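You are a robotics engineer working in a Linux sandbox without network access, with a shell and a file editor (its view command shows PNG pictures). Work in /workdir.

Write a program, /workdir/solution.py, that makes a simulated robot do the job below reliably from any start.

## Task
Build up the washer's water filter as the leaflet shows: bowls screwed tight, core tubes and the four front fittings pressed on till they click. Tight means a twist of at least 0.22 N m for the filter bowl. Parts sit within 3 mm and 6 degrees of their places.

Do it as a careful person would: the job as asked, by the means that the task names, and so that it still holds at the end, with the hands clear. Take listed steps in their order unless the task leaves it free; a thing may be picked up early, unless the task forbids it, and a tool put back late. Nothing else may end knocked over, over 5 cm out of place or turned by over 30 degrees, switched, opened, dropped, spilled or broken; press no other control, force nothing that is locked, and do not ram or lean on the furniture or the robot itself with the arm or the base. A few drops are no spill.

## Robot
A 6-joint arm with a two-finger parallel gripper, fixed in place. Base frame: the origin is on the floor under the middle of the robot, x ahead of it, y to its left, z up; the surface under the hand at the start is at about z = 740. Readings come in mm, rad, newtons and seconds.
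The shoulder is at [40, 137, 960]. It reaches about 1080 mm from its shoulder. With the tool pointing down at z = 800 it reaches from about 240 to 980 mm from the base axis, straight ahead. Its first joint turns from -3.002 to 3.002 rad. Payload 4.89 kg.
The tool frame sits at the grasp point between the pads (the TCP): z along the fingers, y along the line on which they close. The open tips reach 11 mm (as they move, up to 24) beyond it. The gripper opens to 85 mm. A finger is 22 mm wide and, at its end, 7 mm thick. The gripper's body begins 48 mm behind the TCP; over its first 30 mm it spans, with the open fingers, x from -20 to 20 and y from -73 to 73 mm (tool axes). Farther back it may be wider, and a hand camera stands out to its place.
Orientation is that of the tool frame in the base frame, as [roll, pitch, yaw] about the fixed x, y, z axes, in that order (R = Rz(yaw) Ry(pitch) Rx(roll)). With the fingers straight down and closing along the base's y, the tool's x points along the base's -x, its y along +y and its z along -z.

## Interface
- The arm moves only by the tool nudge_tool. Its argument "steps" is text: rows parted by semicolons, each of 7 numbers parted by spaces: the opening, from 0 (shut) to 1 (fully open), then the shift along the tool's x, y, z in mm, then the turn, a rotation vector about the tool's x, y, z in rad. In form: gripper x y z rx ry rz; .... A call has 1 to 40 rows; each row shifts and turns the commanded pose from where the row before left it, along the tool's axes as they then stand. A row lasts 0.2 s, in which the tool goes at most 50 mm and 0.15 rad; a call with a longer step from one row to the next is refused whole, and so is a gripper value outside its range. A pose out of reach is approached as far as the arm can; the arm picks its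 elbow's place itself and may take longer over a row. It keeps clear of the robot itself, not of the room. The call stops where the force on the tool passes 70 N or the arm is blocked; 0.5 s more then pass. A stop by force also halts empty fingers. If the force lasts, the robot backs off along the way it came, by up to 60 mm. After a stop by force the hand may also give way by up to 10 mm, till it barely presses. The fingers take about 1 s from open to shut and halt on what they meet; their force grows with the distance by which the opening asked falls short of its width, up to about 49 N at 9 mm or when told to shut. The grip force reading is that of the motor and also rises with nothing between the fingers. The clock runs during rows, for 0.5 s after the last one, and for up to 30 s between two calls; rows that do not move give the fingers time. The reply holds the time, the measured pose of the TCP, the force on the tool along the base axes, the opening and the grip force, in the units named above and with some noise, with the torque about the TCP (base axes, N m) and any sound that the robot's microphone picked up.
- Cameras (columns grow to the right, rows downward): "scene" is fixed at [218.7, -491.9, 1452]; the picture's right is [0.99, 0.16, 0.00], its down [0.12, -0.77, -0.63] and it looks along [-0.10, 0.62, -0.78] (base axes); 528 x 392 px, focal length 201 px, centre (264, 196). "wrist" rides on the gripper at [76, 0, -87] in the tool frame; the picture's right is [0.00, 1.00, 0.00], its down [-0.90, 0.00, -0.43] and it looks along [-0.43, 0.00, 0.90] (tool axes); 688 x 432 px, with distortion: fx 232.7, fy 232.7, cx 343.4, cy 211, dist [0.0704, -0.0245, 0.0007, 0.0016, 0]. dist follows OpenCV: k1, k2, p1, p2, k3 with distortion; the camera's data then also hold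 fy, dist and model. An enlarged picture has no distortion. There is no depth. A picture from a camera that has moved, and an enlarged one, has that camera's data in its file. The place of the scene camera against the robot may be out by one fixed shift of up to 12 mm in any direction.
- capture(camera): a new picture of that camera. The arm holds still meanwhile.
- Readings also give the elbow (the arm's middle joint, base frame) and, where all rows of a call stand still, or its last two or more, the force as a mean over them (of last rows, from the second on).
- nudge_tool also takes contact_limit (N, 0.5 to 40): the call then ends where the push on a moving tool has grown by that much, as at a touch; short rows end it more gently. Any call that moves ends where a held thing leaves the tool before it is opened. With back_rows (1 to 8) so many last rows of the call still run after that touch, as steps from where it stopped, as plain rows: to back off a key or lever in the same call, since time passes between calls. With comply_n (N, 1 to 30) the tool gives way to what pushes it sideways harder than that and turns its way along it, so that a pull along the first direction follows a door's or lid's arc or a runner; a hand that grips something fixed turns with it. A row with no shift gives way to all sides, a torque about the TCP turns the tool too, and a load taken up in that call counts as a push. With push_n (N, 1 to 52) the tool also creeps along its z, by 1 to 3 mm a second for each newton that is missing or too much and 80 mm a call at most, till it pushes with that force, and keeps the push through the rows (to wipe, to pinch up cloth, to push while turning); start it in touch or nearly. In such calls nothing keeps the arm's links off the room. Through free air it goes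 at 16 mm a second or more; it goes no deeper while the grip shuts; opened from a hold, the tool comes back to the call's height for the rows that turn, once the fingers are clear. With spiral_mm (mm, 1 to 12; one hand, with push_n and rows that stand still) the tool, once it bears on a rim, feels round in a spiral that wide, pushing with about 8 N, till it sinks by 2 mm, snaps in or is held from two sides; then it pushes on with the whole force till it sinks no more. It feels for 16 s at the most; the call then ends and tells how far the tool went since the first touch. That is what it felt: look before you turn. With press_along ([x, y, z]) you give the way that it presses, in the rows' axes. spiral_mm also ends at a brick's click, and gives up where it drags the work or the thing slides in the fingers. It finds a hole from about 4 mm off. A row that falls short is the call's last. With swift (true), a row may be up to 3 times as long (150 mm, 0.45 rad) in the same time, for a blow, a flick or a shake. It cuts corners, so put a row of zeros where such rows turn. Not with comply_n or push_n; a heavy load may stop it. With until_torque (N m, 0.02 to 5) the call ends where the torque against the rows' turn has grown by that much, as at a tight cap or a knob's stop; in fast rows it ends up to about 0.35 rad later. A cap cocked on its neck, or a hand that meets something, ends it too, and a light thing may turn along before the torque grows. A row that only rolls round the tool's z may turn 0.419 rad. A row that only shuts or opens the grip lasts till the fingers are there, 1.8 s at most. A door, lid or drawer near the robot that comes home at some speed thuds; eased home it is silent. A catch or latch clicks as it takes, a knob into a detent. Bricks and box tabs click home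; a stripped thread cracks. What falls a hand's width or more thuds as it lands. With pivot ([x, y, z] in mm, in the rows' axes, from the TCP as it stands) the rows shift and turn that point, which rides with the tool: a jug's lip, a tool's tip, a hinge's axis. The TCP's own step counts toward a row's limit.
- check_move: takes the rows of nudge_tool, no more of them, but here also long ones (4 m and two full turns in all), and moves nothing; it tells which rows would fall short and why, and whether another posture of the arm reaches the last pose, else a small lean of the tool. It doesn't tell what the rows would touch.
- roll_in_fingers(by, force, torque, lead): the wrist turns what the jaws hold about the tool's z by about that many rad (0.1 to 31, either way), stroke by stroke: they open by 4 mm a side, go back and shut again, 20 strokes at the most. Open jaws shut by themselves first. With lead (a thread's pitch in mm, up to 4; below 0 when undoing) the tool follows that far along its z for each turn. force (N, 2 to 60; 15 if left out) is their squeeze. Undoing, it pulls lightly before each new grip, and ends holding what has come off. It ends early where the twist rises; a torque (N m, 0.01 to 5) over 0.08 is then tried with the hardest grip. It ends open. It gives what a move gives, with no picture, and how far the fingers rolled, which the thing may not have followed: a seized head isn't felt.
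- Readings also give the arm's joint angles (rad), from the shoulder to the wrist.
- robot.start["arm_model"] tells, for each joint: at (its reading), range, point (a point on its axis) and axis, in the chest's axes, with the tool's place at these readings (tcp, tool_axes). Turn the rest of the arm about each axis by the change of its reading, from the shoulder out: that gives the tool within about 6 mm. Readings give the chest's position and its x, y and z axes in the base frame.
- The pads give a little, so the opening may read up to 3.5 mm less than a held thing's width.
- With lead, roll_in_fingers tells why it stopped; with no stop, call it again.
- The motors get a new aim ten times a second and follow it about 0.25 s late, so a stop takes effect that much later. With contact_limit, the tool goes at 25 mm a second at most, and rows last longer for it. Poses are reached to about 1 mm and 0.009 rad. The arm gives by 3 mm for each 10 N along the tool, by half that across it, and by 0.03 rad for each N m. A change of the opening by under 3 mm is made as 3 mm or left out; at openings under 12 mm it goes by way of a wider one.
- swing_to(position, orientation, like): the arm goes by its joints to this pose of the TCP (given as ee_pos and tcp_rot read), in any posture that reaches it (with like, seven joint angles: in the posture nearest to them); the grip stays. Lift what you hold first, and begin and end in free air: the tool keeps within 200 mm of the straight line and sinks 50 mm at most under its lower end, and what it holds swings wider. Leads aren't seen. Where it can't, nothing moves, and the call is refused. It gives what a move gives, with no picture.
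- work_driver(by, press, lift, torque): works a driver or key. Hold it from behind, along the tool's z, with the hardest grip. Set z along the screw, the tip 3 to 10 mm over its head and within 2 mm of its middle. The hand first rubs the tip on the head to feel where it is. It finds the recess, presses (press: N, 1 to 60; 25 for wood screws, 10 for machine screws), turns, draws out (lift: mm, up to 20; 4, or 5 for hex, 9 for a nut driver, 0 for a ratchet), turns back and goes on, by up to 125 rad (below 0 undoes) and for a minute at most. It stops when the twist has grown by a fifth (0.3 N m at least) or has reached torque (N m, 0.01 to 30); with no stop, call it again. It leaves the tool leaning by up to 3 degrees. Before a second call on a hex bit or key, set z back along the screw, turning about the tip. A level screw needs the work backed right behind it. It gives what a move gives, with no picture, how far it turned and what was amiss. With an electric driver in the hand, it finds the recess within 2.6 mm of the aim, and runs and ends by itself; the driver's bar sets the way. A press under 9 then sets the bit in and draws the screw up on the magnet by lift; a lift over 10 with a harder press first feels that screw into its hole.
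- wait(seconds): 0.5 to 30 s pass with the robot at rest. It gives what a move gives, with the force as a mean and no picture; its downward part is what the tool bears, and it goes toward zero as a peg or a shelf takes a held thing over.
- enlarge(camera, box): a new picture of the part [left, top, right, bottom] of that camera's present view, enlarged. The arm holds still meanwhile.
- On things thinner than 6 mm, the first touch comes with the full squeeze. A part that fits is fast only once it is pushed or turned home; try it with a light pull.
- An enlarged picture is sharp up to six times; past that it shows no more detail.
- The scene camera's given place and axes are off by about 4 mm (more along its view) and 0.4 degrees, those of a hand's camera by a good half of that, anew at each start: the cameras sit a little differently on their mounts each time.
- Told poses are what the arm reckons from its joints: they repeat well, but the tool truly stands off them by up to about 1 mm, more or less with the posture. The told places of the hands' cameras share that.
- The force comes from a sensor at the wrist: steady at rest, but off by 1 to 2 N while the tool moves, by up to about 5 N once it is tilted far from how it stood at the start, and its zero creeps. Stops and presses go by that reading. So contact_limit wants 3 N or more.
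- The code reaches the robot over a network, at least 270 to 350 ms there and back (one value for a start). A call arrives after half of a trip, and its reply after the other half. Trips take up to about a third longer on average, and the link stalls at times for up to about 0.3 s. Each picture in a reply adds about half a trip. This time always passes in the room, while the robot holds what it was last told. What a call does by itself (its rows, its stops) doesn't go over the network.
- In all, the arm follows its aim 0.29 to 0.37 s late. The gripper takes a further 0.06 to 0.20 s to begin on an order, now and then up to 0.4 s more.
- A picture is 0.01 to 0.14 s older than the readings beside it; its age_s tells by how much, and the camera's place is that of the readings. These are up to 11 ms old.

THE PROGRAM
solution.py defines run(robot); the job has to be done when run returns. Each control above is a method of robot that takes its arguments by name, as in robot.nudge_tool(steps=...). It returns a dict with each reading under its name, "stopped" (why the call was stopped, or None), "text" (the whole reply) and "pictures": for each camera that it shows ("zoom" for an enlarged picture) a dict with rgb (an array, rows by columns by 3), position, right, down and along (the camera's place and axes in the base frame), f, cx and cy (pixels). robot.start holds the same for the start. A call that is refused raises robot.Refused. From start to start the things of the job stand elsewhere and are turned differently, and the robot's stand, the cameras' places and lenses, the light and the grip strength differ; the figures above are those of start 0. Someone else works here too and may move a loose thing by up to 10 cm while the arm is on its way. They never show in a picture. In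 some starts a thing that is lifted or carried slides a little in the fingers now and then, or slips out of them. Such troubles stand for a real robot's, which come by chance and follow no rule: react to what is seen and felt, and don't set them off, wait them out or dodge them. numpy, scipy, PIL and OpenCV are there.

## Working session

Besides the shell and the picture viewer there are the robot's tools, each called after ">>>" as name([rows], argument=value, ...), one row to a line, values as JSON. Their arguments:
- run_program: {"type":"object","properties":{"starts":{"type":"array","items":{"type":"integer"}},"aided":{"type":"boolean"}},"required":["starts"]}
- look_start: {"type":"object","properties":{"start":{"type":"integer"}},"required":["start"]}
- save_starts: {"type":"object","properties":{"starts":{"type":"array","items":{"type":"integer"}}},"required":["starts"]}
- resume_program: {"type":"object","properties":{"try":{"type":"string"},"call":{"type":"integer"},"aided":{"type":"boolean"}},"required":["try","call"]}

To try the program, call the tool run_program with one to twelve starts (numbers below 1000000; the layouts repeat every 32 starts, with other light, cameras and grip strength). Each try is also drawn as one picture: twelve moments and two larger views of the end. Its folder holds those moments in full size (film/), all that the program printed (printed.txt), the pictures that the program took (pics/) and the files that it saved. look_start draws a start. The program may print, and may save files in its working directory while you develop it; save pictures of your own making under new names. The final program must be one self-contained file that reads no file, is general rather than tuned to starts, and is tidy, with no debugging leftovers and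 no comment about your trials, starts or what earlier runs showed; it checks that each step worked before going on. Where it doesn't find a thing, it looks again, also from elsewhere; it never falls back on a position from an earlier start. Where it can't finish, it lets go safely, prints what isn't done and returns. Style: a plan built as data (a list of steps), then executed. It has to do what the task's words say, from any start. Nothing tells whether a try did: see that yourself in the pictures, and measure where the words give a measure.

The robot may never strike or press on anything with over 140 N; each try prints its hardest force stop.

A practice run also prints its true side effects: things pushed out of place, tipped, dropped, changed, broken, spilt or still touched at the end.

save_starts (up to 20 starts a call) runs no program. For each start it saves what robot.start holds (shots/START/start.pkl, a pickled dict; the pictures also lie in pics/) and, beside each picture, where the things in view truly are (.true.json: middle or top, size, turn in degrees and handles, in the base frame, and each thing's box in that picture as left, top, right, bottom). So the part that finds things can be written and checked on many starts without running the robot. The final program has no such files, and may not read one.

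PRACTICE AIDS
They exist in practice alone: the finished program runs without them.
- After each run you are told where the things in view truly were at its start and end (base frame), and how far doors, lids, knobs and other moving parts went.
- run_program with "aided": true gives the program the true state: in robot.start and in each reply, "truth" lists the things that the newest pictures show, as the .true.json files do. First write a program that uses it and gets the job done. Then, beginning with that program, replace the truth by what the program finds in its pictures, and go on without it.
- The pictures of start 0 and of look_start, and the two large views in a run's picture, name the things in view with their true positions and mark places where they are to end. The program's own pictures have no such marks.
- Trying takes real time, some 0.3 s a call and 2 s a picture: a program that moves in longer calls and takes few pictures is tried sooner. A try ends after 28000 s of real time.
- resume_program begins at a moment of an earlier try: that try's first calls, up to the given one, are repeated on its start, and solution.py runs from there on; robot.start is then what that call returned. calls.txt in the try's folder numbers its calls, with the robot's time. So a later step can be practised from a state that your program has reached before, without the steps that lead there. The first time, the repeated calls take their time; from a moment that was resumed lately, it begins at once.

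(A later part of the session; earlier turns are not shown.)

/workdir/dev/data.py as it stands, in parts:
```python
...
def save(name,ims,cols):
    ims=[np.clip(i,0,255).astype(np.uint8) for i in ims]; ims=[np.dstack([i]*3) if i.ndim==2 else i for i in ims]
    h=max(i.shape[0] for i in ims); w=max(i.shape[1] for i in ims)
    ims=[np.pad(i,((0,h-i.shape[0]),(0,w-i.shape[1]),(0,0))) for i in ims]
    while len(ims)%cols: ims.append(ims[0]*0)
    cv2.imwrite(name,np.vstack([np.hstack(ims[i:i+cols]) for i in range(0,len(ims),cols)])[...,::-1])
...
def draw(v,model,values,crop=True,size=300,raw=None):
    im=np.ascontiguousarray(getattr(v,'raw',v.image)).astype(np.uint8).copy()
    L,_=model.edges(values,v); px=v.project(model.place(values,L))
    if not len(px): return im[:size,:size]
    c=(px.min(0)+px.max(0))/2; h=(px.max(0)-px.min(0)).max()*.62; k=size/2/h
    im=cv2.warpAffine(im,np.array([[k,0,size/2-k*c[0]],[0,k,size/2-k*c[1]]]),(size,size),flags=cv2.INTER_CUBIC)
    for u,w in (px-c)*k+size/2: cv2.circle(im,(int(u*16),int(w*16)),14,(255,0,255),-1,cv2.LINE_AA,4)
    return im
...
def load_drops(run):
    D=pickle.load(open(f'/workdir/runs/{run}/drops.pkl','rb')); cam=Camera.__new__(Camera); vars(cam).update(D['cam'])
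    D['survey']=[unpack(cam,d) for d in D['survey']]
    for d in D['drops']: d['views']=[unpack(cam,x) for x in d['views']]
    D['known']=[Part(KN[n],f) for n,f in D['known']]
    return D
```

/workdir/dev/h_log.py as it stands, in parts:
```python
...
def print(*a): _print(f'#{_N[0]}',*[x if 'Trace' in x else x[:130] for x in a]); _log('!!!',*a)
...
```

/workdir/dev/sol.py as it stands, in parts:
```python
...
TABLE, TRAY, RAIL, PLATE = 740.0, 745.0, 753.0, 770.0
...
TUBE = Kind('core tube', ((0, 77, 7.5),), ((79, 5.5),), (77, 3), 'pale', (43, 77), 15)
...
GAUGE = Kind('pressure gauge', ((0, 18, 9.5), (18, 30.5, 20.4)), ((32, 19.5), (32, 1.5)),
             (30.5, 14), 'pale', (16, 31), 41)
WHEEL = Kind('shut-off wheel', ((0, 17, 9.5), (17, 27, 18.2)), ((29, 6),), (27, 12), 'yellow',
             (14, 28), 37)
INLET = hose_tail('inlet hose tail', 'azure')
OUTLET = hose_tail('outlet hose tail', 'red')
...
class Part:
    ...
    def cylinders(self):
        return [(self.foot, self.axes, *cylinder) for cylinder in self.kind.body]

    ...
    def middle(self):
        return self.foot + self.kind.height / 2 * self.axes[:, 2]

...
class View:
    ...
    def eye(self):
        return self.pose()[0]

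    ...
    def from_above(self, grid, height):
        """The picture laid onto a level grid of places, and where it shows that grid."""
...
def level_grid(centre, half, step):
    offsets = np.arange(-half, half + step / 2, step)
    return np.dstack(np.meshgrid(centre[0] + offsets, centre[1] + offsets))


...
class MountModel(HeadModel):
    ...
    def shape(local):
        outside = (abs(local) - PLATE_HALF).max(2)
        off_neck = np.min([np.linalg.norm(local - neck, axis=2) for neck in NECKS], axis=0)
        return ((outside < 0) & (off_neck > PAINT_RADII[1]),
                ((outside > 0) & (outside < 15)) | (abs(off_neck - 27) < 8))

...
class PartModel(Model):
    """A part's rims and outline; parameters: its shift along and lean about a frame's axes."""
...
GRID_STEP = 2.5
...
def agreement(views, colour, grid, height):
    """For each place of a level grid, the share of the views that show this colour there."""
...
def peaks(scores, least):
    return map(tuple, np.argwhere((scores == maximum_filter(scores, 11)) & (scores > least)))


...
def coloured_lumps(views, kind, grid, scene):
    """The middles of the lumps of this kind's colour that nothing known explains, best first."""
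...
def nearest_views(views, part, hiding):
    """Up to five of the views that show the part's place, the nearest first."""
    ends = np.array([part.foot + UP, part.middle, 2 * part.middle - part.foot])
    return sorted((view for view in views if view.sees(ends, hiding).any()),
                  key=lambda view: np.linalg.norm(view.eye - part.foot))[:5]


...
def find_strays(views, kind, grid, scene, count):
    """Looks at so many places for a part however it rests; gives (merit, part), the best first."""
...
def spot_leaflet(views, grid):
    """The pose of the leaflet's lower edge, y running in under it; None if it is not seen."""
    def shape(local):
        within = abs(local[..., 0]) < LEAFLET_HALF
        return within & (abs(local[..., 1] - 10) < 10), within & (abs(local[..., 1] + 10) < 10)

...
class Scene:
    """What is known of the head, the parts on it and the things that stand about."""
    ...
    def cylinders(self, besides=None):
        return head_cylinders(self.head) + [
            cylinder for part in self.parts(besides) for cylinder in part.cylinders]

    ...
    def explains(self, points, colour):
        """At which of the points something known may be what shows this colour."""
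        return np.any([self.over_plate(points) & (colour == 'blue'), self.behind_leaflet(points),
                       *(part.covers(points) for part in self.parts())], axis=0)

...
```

```bash
cd /workdir && cat > /tmp/t_stray2.py <<'E'
import sys; sys.path.insert(0,'/workdir/dev')
from data import *
ims=[]
for s in (1,2,5,13,14,20)[int(sys.argv[1])::2]:
    D=load_drops(f'032_start{s}'); views=D['survey']; sc=Scene(); sc.head=D['head']; g=level_grid(sc.head,560,GRID_STEP)
    sc.leaflet=spot_leaflet(views,g); sc.loose=list(D['known'])
    for kind in (GAUGE,WHEEL,INLET,OUTLET,TUBE):
        F=find_strays(views,kind,g,sc,6)
        print(s,kind.name[:14],[(round(float(m),2),*p.middle.round().astype(int).tolist(),round(np.degrees(p.lean))) for m,p in F[:4]],flush=True)
        if F:
            p=F[0][1]; v=nearest_views(views,p,sc.cylinders())[0]; ims.append(draw(v,PartModel(p),np.zeros(5),size=190))
        else: ims.append(np.zeros((190,190,3)))
save(f'/tmp/v{sys.argv[1]}.png',ims,5)
E
python /tmp/t_stray2.py 0 > /tmp/o0 & python /tmp/t_stray2.py 1 > /tmp/o1; wait; cat /tmp/o0 /tmp/o1; python -c "
import cv2,numpy as np
cv2.imwrite('/tmp/v.png',np.vstack([cv2.imread('/tmp/v0.png'),cv2.imread('/tmp/v1.png')]))"
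```

```text
1 pressure gauge [(0.19, 650, 890, 827, 145), (0.14, 736, 603, 781, 118), (0.14, 407, 872, 796, 64), (0.11, 266, 776, 759, 11)]
1 shut-off wheel [(0.58, 865, 215, 760, 58), (0.11, 659, 337, 779, 18), (0.11, 690, 417, 773, 1), (0.1, 696, 420, 778, 49)]
1 inlet hose tai [(0.35, 801, 110, 755, 99), (0.1, 808, 100, 772, 12), (0.1, 807, 100, 773, 12)]
1 outlet hose ta [(0.5, 772, 292, 763, 1), (0.44, 772, 292, 763, 1), (0.44, 772, 292, 763, 1), (0.12, 605, 325, 762, 12)]
1 core tube [(0.57, 561, 503, 756, 94), (0.23, 648, 881, 815, 129), (0.18, 385, 872, 786, 122), (0.15, 713, 601, 783, 99)]
5 pressure gauge [(0.11, 584, 173, 767, 11), (0.1, 669, 627, 755, 21), (0.09, 159, 765, 759, 3), (0.09, 160, 764, 762, 4)]
5 shut-off wheel [(0.42, 937, 163, 758, 178), (0.16, 681, 457, 773, 2), (0.13, 743, 398, 778, 11), (0.13, 930, 159, 754, 6)]
5 inlet hose tai [(0.36, 676, 344, 793, 1), (0.22, 673, 341, 765, 174)]
5 outlet hose ta [(0.33, 751, 212, 755, 79), (0.16, 741, 219, 765, 6), (0.14, 740, 218, 764, 4), (0.08, 432, 521, 772, 115)]
5 core tube [(0.28, 184, 693, 792, 78), (0.16, 625, 929, 797, 125), (0.16, 689, 611, 772, 96), (0.09, 599, 181, 766, 109)]
14 pressure gauge [(0.27, 721, 258, 756, 57), (0.18, 567, 918, 819, 136), (0.13, 670, 155, 768, 57), (0.13, 740, 498, 785, 71)]
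14 shut-off wheel [(0.53, 808, 237, 760, 60), (0.26, 802, 233, 759, 15), (0.23, 806, 234, 755, 21), (0.1, 636, 445, 778, 12)]
14 inlet hose tai [(0.33, 560, 195, 751, 104), (0.11, 569, 203, 769, 9), (0.1, 570, 203, 765, 12)]
14 outlet hose ta [(0.45, 804, 417, 763, 1), (0.45, 804, 417, 763, 1), (0.45, 804, 417, 763, 1), (0.17, 295, 562, 781, 159)]
14 core tube [(0.6, 483, 495, 785, 0), (0.6, 483, 495, 785, 0), (0.23, 566, 904, 817, 133), (0.19, 300, 888, 774, 142)]
2 pressure gauge [(0.19, 668, -88, 771, 112), (0.11, 578, -278, 775, 120), (0.11, 663, -98, 758, 14), (0.1, 662, -99, 759, 3)]
2 shut-off wheel [(0.51, 791, -18, 763, 168), (0.07, 771, 211, 770, 53), (0.05, 615, 115, 787, 64)]
2 inlet hose tai [(0.42, 833, -22, 768, 0), (0.41, 832, -23, 768, 1), (0.41, 832, -23, 768, 1)]
2 outlet hose ta [(0.45, 533, 20, 749, 101), (0.05, 546, 328, 773, 0), (0.05, 567, 348, 769, 7)]
2 core tube [(0.21, 293, 663, 791, 148), (0.14, 654, 289, 760, 88), (0.11, 721, 462, 778, 120), (0.1, 339, 712, 781, 4)]
13 pressure gauge [(0.37, 885, 37, 760, 6), (0.37, 885, 37, 760, 6), (0.37, 885, 37, 760, 6), (0.14, 741, 101, 759, 75)]
13 shut-off wheel [(0.4, 795, 201, 755, 179), (0.1, 667, 275, 779, 21), (0.1, 747, 305, 780, 124), (0.09, 842, 333, 768, 46)]
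13 inlet hose tai [(0.35, 846, 177, 755, 97), (0.14, 840, 169, 764, 9), (0.13, 840, 170, 764, 10), (0.04, 774, 380, 771, 50)]
13 outlet hose ta [(0.44, 839, -30, 762, 0), (0.39, 839, -30, 763, 0), (0.37, 839, -29, 762, 0), (0.09, 405, 545, 771, 122)]
13 core tube [(0.62, 601, 473, 785, 0), (0.62, 601, 473, 785, 0), (0.18, 649, 885, 810, 81), (0.14, 672, 566, 762, 97)]
20 pressure gauge [(0.14, 596, 561, 785, 79), (0.11, 520, 385, 776, 108), (0.11, 584, 890, 819, 140), (0.08, 542, 414, 764, 82)]
20 shut-off wheel [(0.39, 720, 138, 763, 88), (0.13, 718, 140, 755, 7), (0.13, 718, 140, 756, 7), (0.11, 605, 353, 778, 16)]
20 inlet hose tai [(0.43, 741, 228, 756, 88), (0.12, 866, 292, 790, 106), (0.12, 751, 220, 767, 7), (0.12, 751, 220, 767, 7)]
20 outlet hose ta [(0.45, 786, 103, 755, 102), (0.18, 276, 531, 794, 76), (0.15, 269, 545, 785, 100), (0.13, 377, 424, 758, 88)]
20 core tube [(0.52, 429, 499, 785, 0), (0.52, 429, 499, 785, 0), (0.25, 429, 499, 809, 180), (0.19, 535, 578, 785, 8)]
```

View /tmp/v.png

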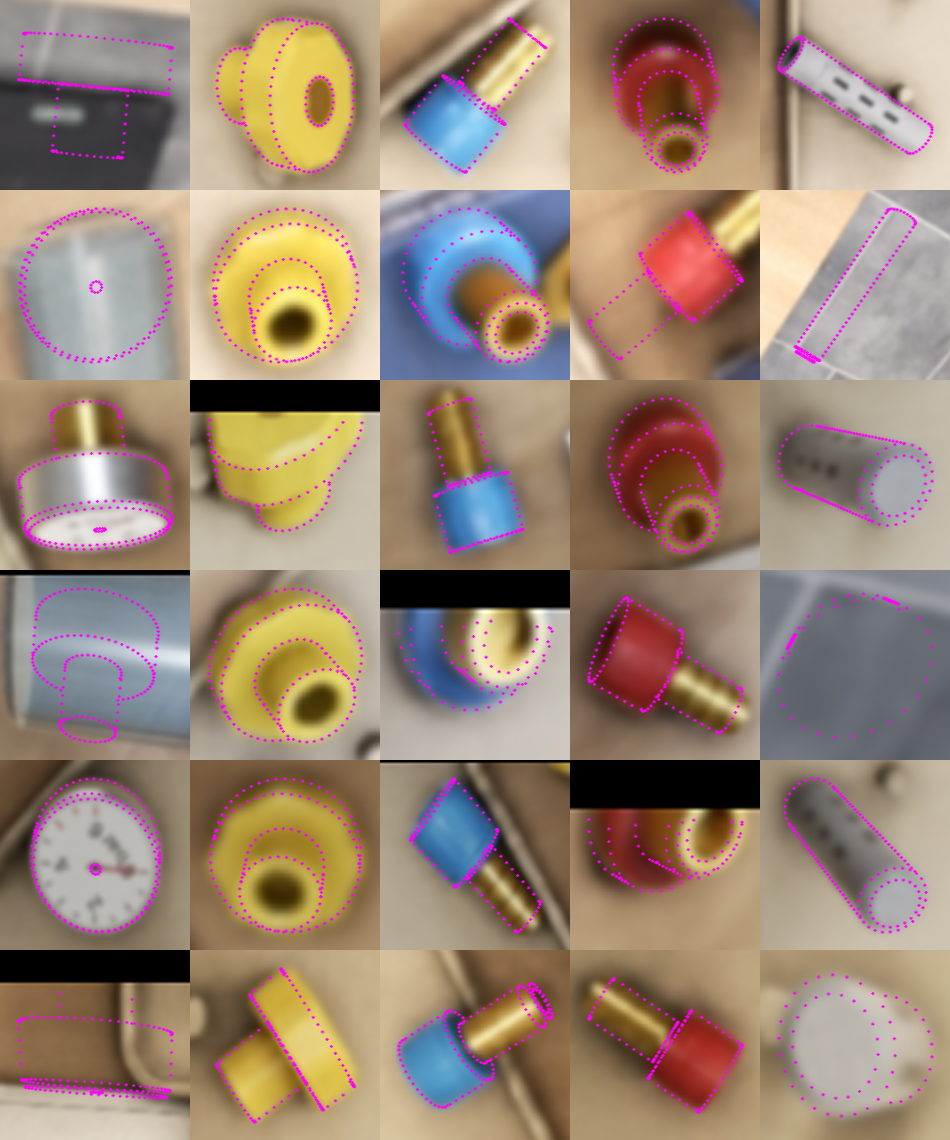

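```bash
cd /workdir && cat > /tmp/t_mos.py <<'E'
import sys; sys.path.insert(0,'/workdir/dev')
from data import *
ims=[]
for s in (1,5,2,20):
    D=load_drops(f'032_start{s}'); views=D['survey']; g=level_grid(D['head']+[60,-30,0],300,0.8)
    best=np.full(g.shape[:2],1e9); im=np.zeros((*g.shape[:2],3))
    for v in views:
        c,seen=v.from_above(g,755); d=np.linalg.norm(g-v.eye[:2],axis=2)+1e9*~seen; m=d<best; im[m]=c[m]; best[m]=d[m]
    ims.append(im); print(s,g[0,0],g[-1,-1])
save('/tmp/v.png',ims,2)
E
python /tmp/t_mos.py
```

```text
1 [443.68  -2.19] [1043.68  597.81]
5 [482.07  47.33] [1082.07  647.33]
2 [ 427.89 -149.23] [1027.89  450.77]
20 [348.35  -0.96] [948.35 599.04]
```

View /tmp/v.png

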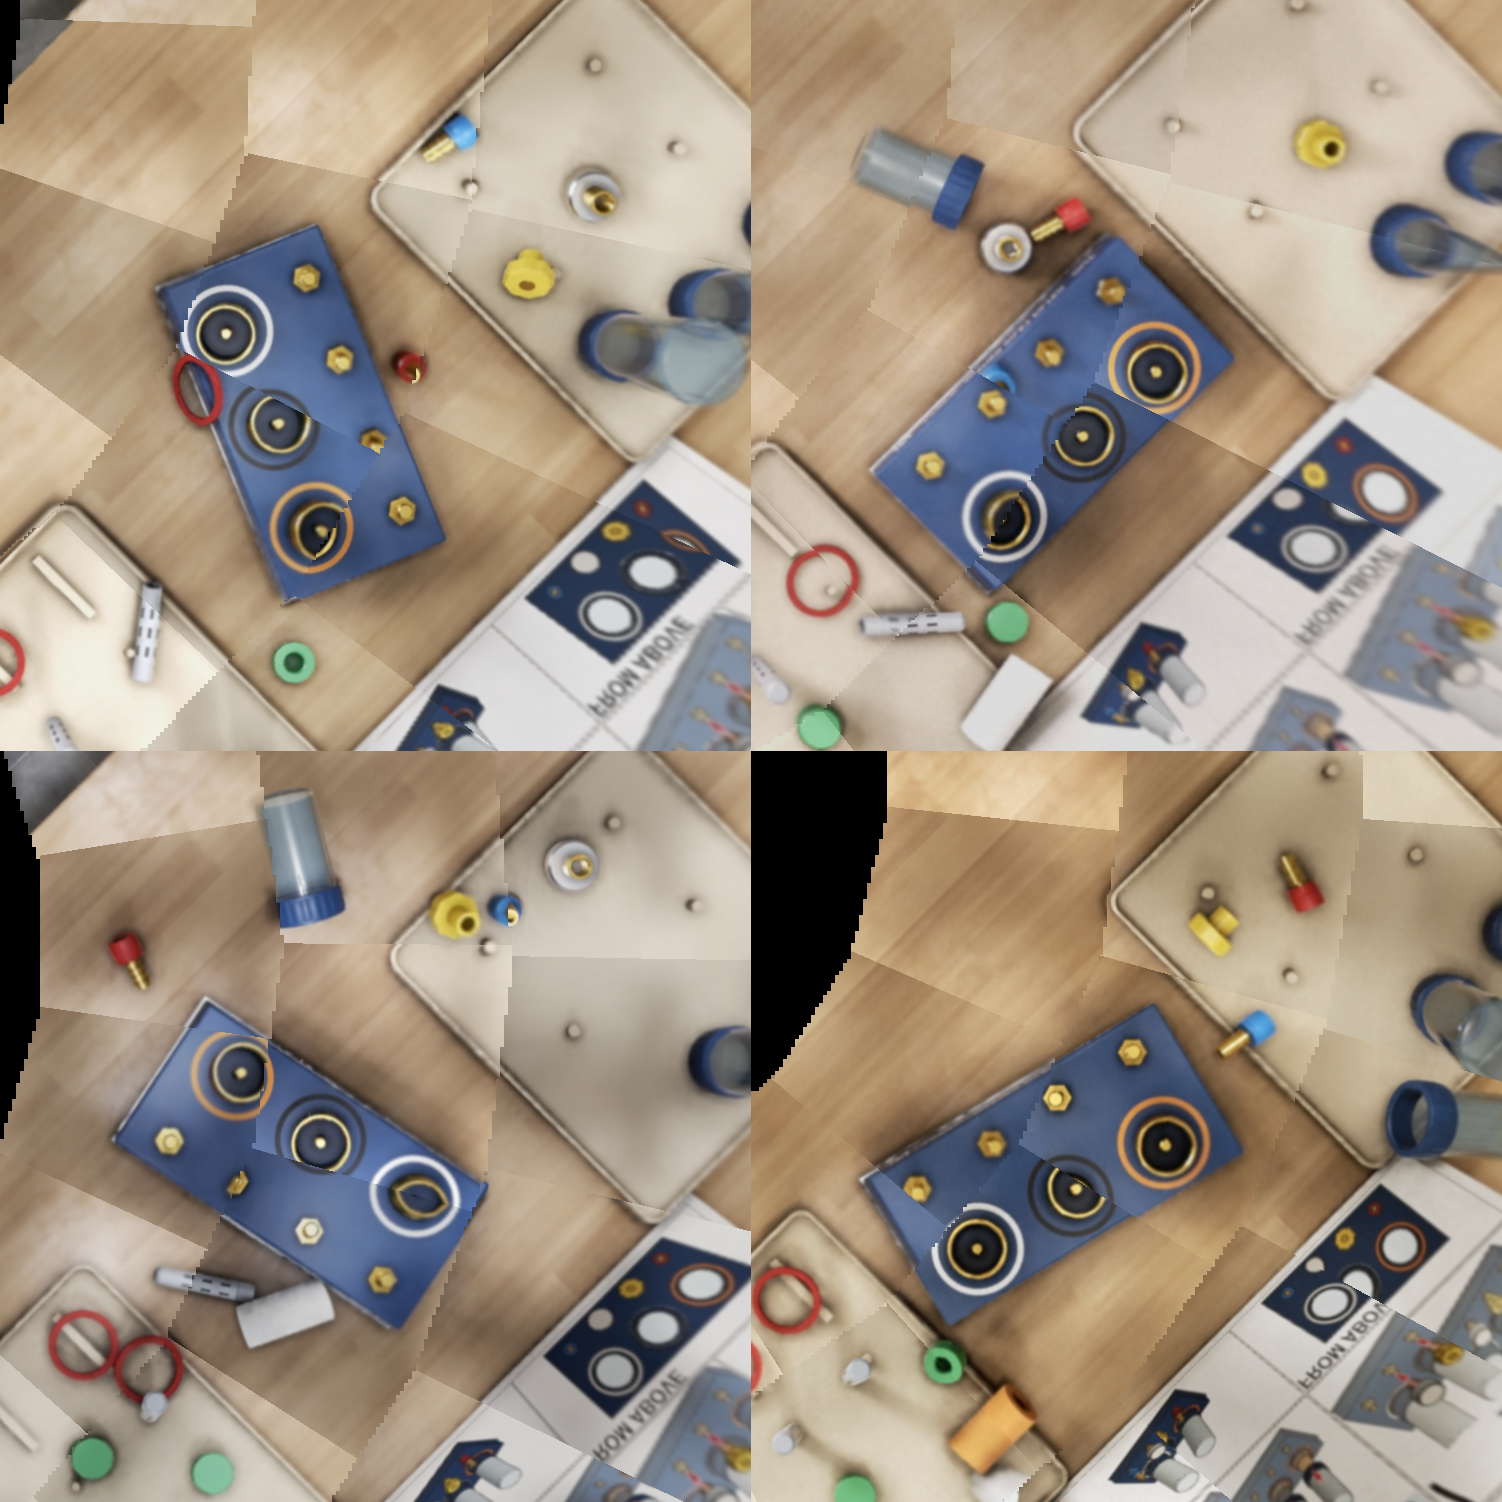

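```bash
cd /workdir && cat > /tmp/t_lump.py <<'E'
import sys; sys.path.insert(0,'/workdir/dev')
from data import *
ims=[]
for s,cases in ((1,[(GAUGE,(919,155))]),(5,[(GAUGE,(686,246)),(TUBE,(611,546))]),(2,[(GAUGE,(885,-57)),(TUBE,(591,277))]),(20,[(GAUGE,(0,0))])):
    D=load_drops(f'032_start{s}'); views=D['survey']; sc=Scene(); sc.head=D['head']; g=level_grid(sc.head,560,GRID_STEP)
    sc.leaflet=spot_leaflet(views,g); sc.loose=list(D['known'])
    for kind,xy in cases:
        L=coloured_lumps(views,kind,g,sc)
        print(s,kind.name,len(L),[(i,l.round()) for i,l in enumerate(L) if np.linalg.norm(l[:2]-xy)<40],'\n   ',[l.round().astype(int).tolist() for l in L[:12]])
    ims.append(agreement(views,'wood',g,TABLE)*255); ims.append(np.max([agreement(views,'pale',g,h) for h in range(743,800,6)],0)*255)
save('/tmp/v.png',ims,4)
E
python /tmp/t_lump.py
```

```text
1 pressure gauge 38 [(28, array([913., 152., 759.]))] 
    [[723, 594, 786], [814, 503, 795], [645, 878, 819], [559, 508, 760], [956, 364, 790], [401, 878, 803], [1116, 199, 784], [893, 428, 770], [366, 876, 778], [276, 778, 779], [1054, 249, 796], [597, 247, 777]]
5 pressure gauge 44 [] 
    [[676, 607, 775], [602, 182, 769], [716, 644, 793], [812, 505, 795], [603, 544, 761], [1116, 199, 781], [629, 909, 813], [607, 927, 816], [754, 563, 778], [959, 368, 788], [310, 821, 781], [172, 665, 799]]
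5 core tube 25 [(8, array([608., 544., 762.]))] 
    [[684, 612, 782], [626, 921, 810], [601, 181, 770], [811, 505, 795], [309, 824, 781], [178, 688, 792], [410, 921, 792], [1118, 201, 778], [608, 544, 762], [954, 372, 786], [1264, 115, 786], [1218, -14, 798]]
2 pressure gauge 39 [(22, array([879., -59., 758.]))] 
    [[657, 297, 764], [657, -84, 776], [812, 365, 796], [580, -272, 774], [956, 220, 793], [707, 471, 793], [683, 730, 818], [202, 643, 766], [579, 275, 752], [297, 641, 799], [478, -165, 784], [1051, -230, 806]]
2 core tube 24 [] 
    [[653, 297, 765], [657, -82, 777], [812, 364, 796], [297, 657, 793], [710, 467, 792], [576, -276, 775], [992, -362, 798], [1064, -235, 797], [684, 726, 818], [954, 221, 793], [477, -165, 780], [214, 640, 773]]
20 pressure gauge 19 [] 
    [[613, 574, 791], [507, 377, 774], [552, 417, 770], [428, 498, 812], [711, 471, 802], [572, 879, 806], [530, 567, 818], [294, 878, 775], [925, 297, 769], [799, 389, 772], [989, 178, 754], [149, 731, 792]]
```

View /tmp/v.png

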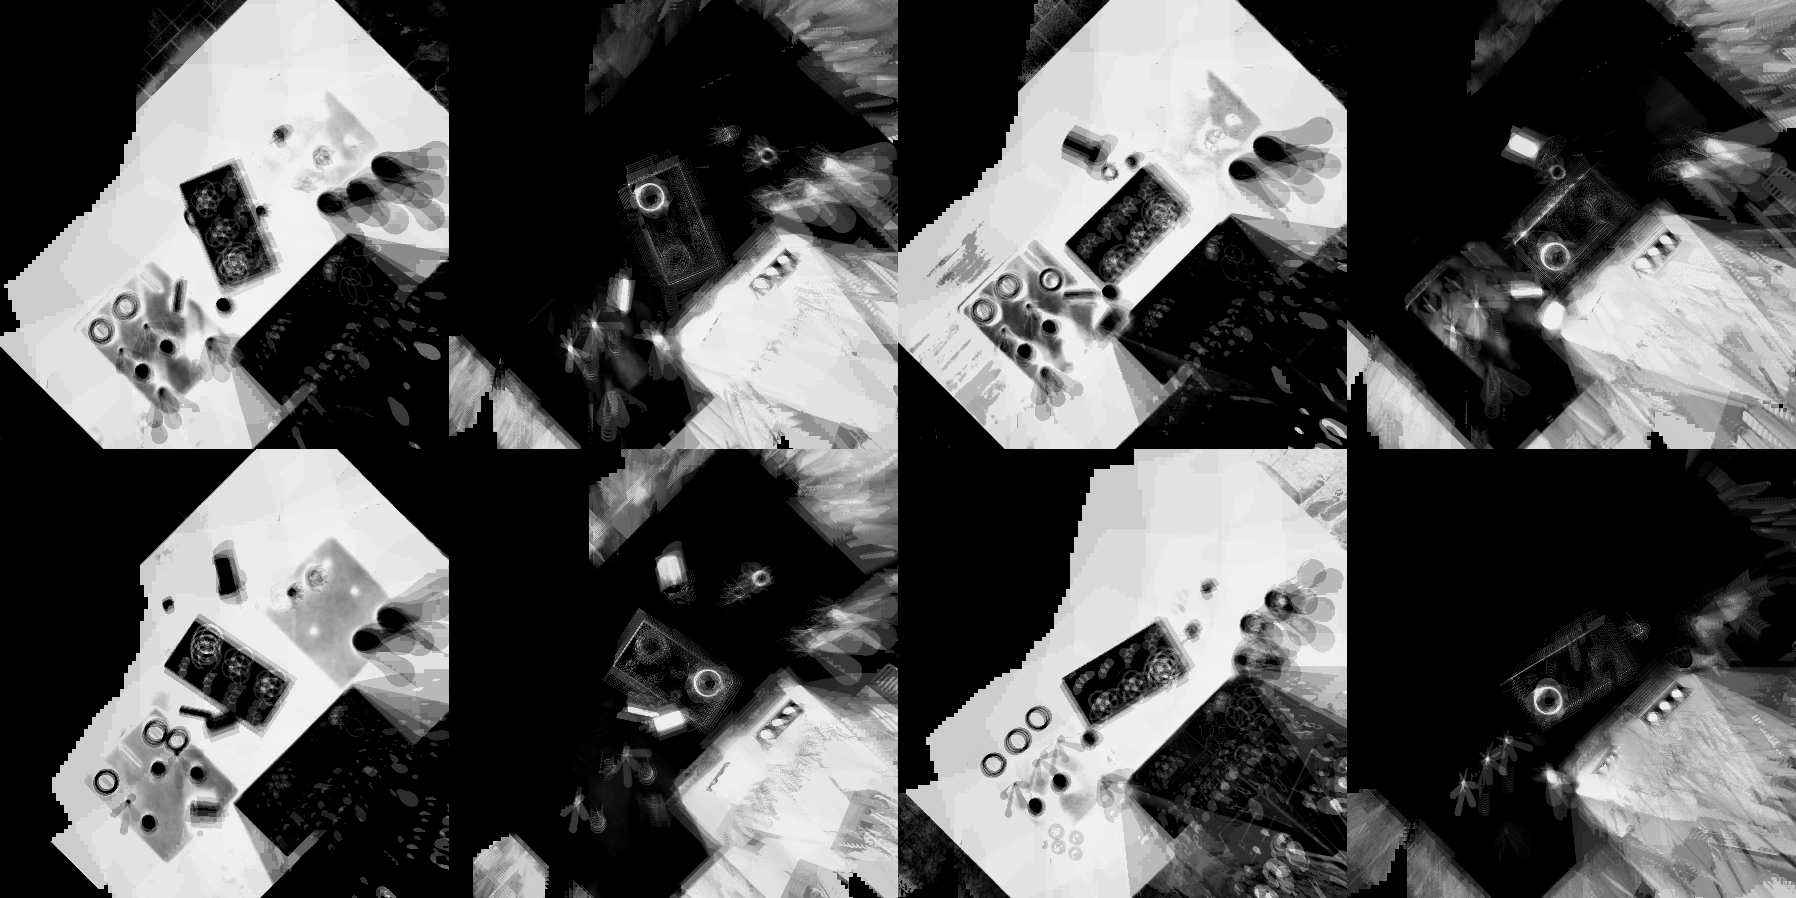

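```bash
cd /workdir && cat > /tmp/t_busy.py <<'E'
import sys; sys.path.insert(0,'/workdir/dev')
from data import *
ims=[]
def busy(views,g,sc):
    tot,cnt=0,0.5; pts=np.dstack([g,np.full(g.shape[:2],755.)])
    for v in views:
        c,seen=v.from_above(g,755); L=np.log(c+20)
        st=cv2.morphologyEx(L,cv2.MORPH_GRADIENT,np.ones((3,3))).max(2).clip(0,.5)
        w=seen*(np.linalg.norm(pts-v.eye,axis=2)/300)**-6
        tot=tot+st*w; cnt=cnt+w
    return tot/(cnt-.45)
for s,xy in ((1,(919,155)),(5,(686,246)),(2,(885,-57)),(20,(989,178))):
    D=load_drops(f'032_start{s}'); views=D['survey']; sc=Scene(); sc.head=D['head']; g=level_grid(sc.head,560,GRID_STEP)
    sc.leaflet=spot_leaflet(views,g); sc.loose=list(D['known'])
    B=busy(views,g,sc); pts=np.dstack([g,np.full(g.shape[:2],755.)])
    ex=sc.explains(pts.reshape(-1,3),'blue').reshape(B.shape); ex=cv2.dilate(ex.astype(np.uint8),np.ones((5,5)))>0
    S=gaussian_filter(B*~ex,4)
    P=sorted(peaks(S,.1),key=lambda p:-S[p]); print(s,[(*g[p].round().astype(int).tolist(),round(float(S[p]),2),'*'*bool(np.linalg.norm(g[p]-xy)<25)) for p in P[:24]])
    ims+= [B*500,S*700]
save('/tmp/v.png',ims,4)
E
python /tmp/t_busy.py
```

```text
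1 [(799, 103, 0.43, ''), (771, 290, 0.4, ''), (921, 155, 0.39, '*'), (676, 525, 0.39, ''), (921, 255, 0.33, ''), (554, 510, 0.33, ''), (566, 470, 0.33, ''), (459, 430, 0.31, ''), (859, 215, 0.31, ''), (864, 20, 0.31, ''), (421, 465, 0.3, ''), (816, 235, 0.29, ''), (539, 785, 0.29, ''), (319, 578, 0.29, ''), (586, 310, 0.29, ''), (859, 280, 0.28, ''), (486, 455, 0.28, ''), (939, 365, 0.27, ''), (684, 645, 0.27, ''), (706, 603, 0.27, ''), (651, 668, 0.27, ''), (744, 158, 0.26, ''), (441, 718, 0.25, ''), (984, -210, 0.25, '')]
5 [(692, 245, 0.42, '*'), (722, 225, 0.4, ''), (680, 570, 0.35, ''), (945, 162, 0.35, ''), (555, 525, 0.34, ''), (522, 492, 0.33, ''), (627, 537, 0.32, ''), (657, 182, 0.29, ''), (640, 222, 0.29, ''), (695, 647, 0.29, ''), (852, 35, 0.28, ''), (430, 460, 0.28, ''), (320, 577, 0.27, ''), (542, 782, 0.27, ''), (847, 270, 0.27, ''), (382, 507, 0.27, ''), (817, 240, 0.27, ''), (575, 475, 0.27, ''), (937, 367, 0.27, ''), (627, 692, 0.26, ''), (797, 87, 0.26, ''), (487, 455, 0.25, ''), (745, 160, 0.24, ''), (435, 712, 0.24, '')]
2 [(530, 16, 0.41, ''), (798, -19, 0.4, ''), (825, -22, 0.39, ''), (888, -59, 0.39, '*'), (570, 341, 0.38, ''), (615, 286, 0.37, ''), (658, -24, 0.34, ''), (638, 541, 0.32, ''), (855, -112, 0.3, ''), (838, 121, 0.29, ''), (580, 501, 0.29, ''), (383, 521, 0.28, ''), (405, 543, 0.28, ''), (603, 581, 0.28, ''), (703, 466, 0.28, ''), (398, 353, 0.28, ''), (325, 421, 0.27, ''), (360, 388, 0.27, ''), (495, 401, 0.27, ''), (925, 211, 0.27, ''), (490, 431, 0.26, ''), (965, -359, 0.26, ''), (425, 373, 0.25, ''), (528, 648, 0.24, '')]
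20 [(738, 227, 0.43, ''), (786, 104, 0.42, ''), (506, 487, 0.42, ''), (398, 442, 0.38, ''), (378, 419, 0.38, ''), (536, 509, 0.38, ''), (716, 129, 0.37, ''), (876, 277, 0.35, ''), (578, 609, 0.32, ''), (638, 122, 0.31, ''), (831, 322, 0.31, ''), (798, 289, 0.31, ''), (721, 22, 0.3, ''), (598, 572, 0.3, ''), (763, -21, 0.3, ''), (268, 482, 0.3, ''), (663, 82, 0.29, ''), (213, 544, 0.29, ''), (406, 747, 0.29, ''), (433, 497, 0.27, ''), (256, 604, 0.27, ''), (458, 724, 0.27, ''), (988, -223, 0.27, ''), (301, 649, 0.26, '')]
```

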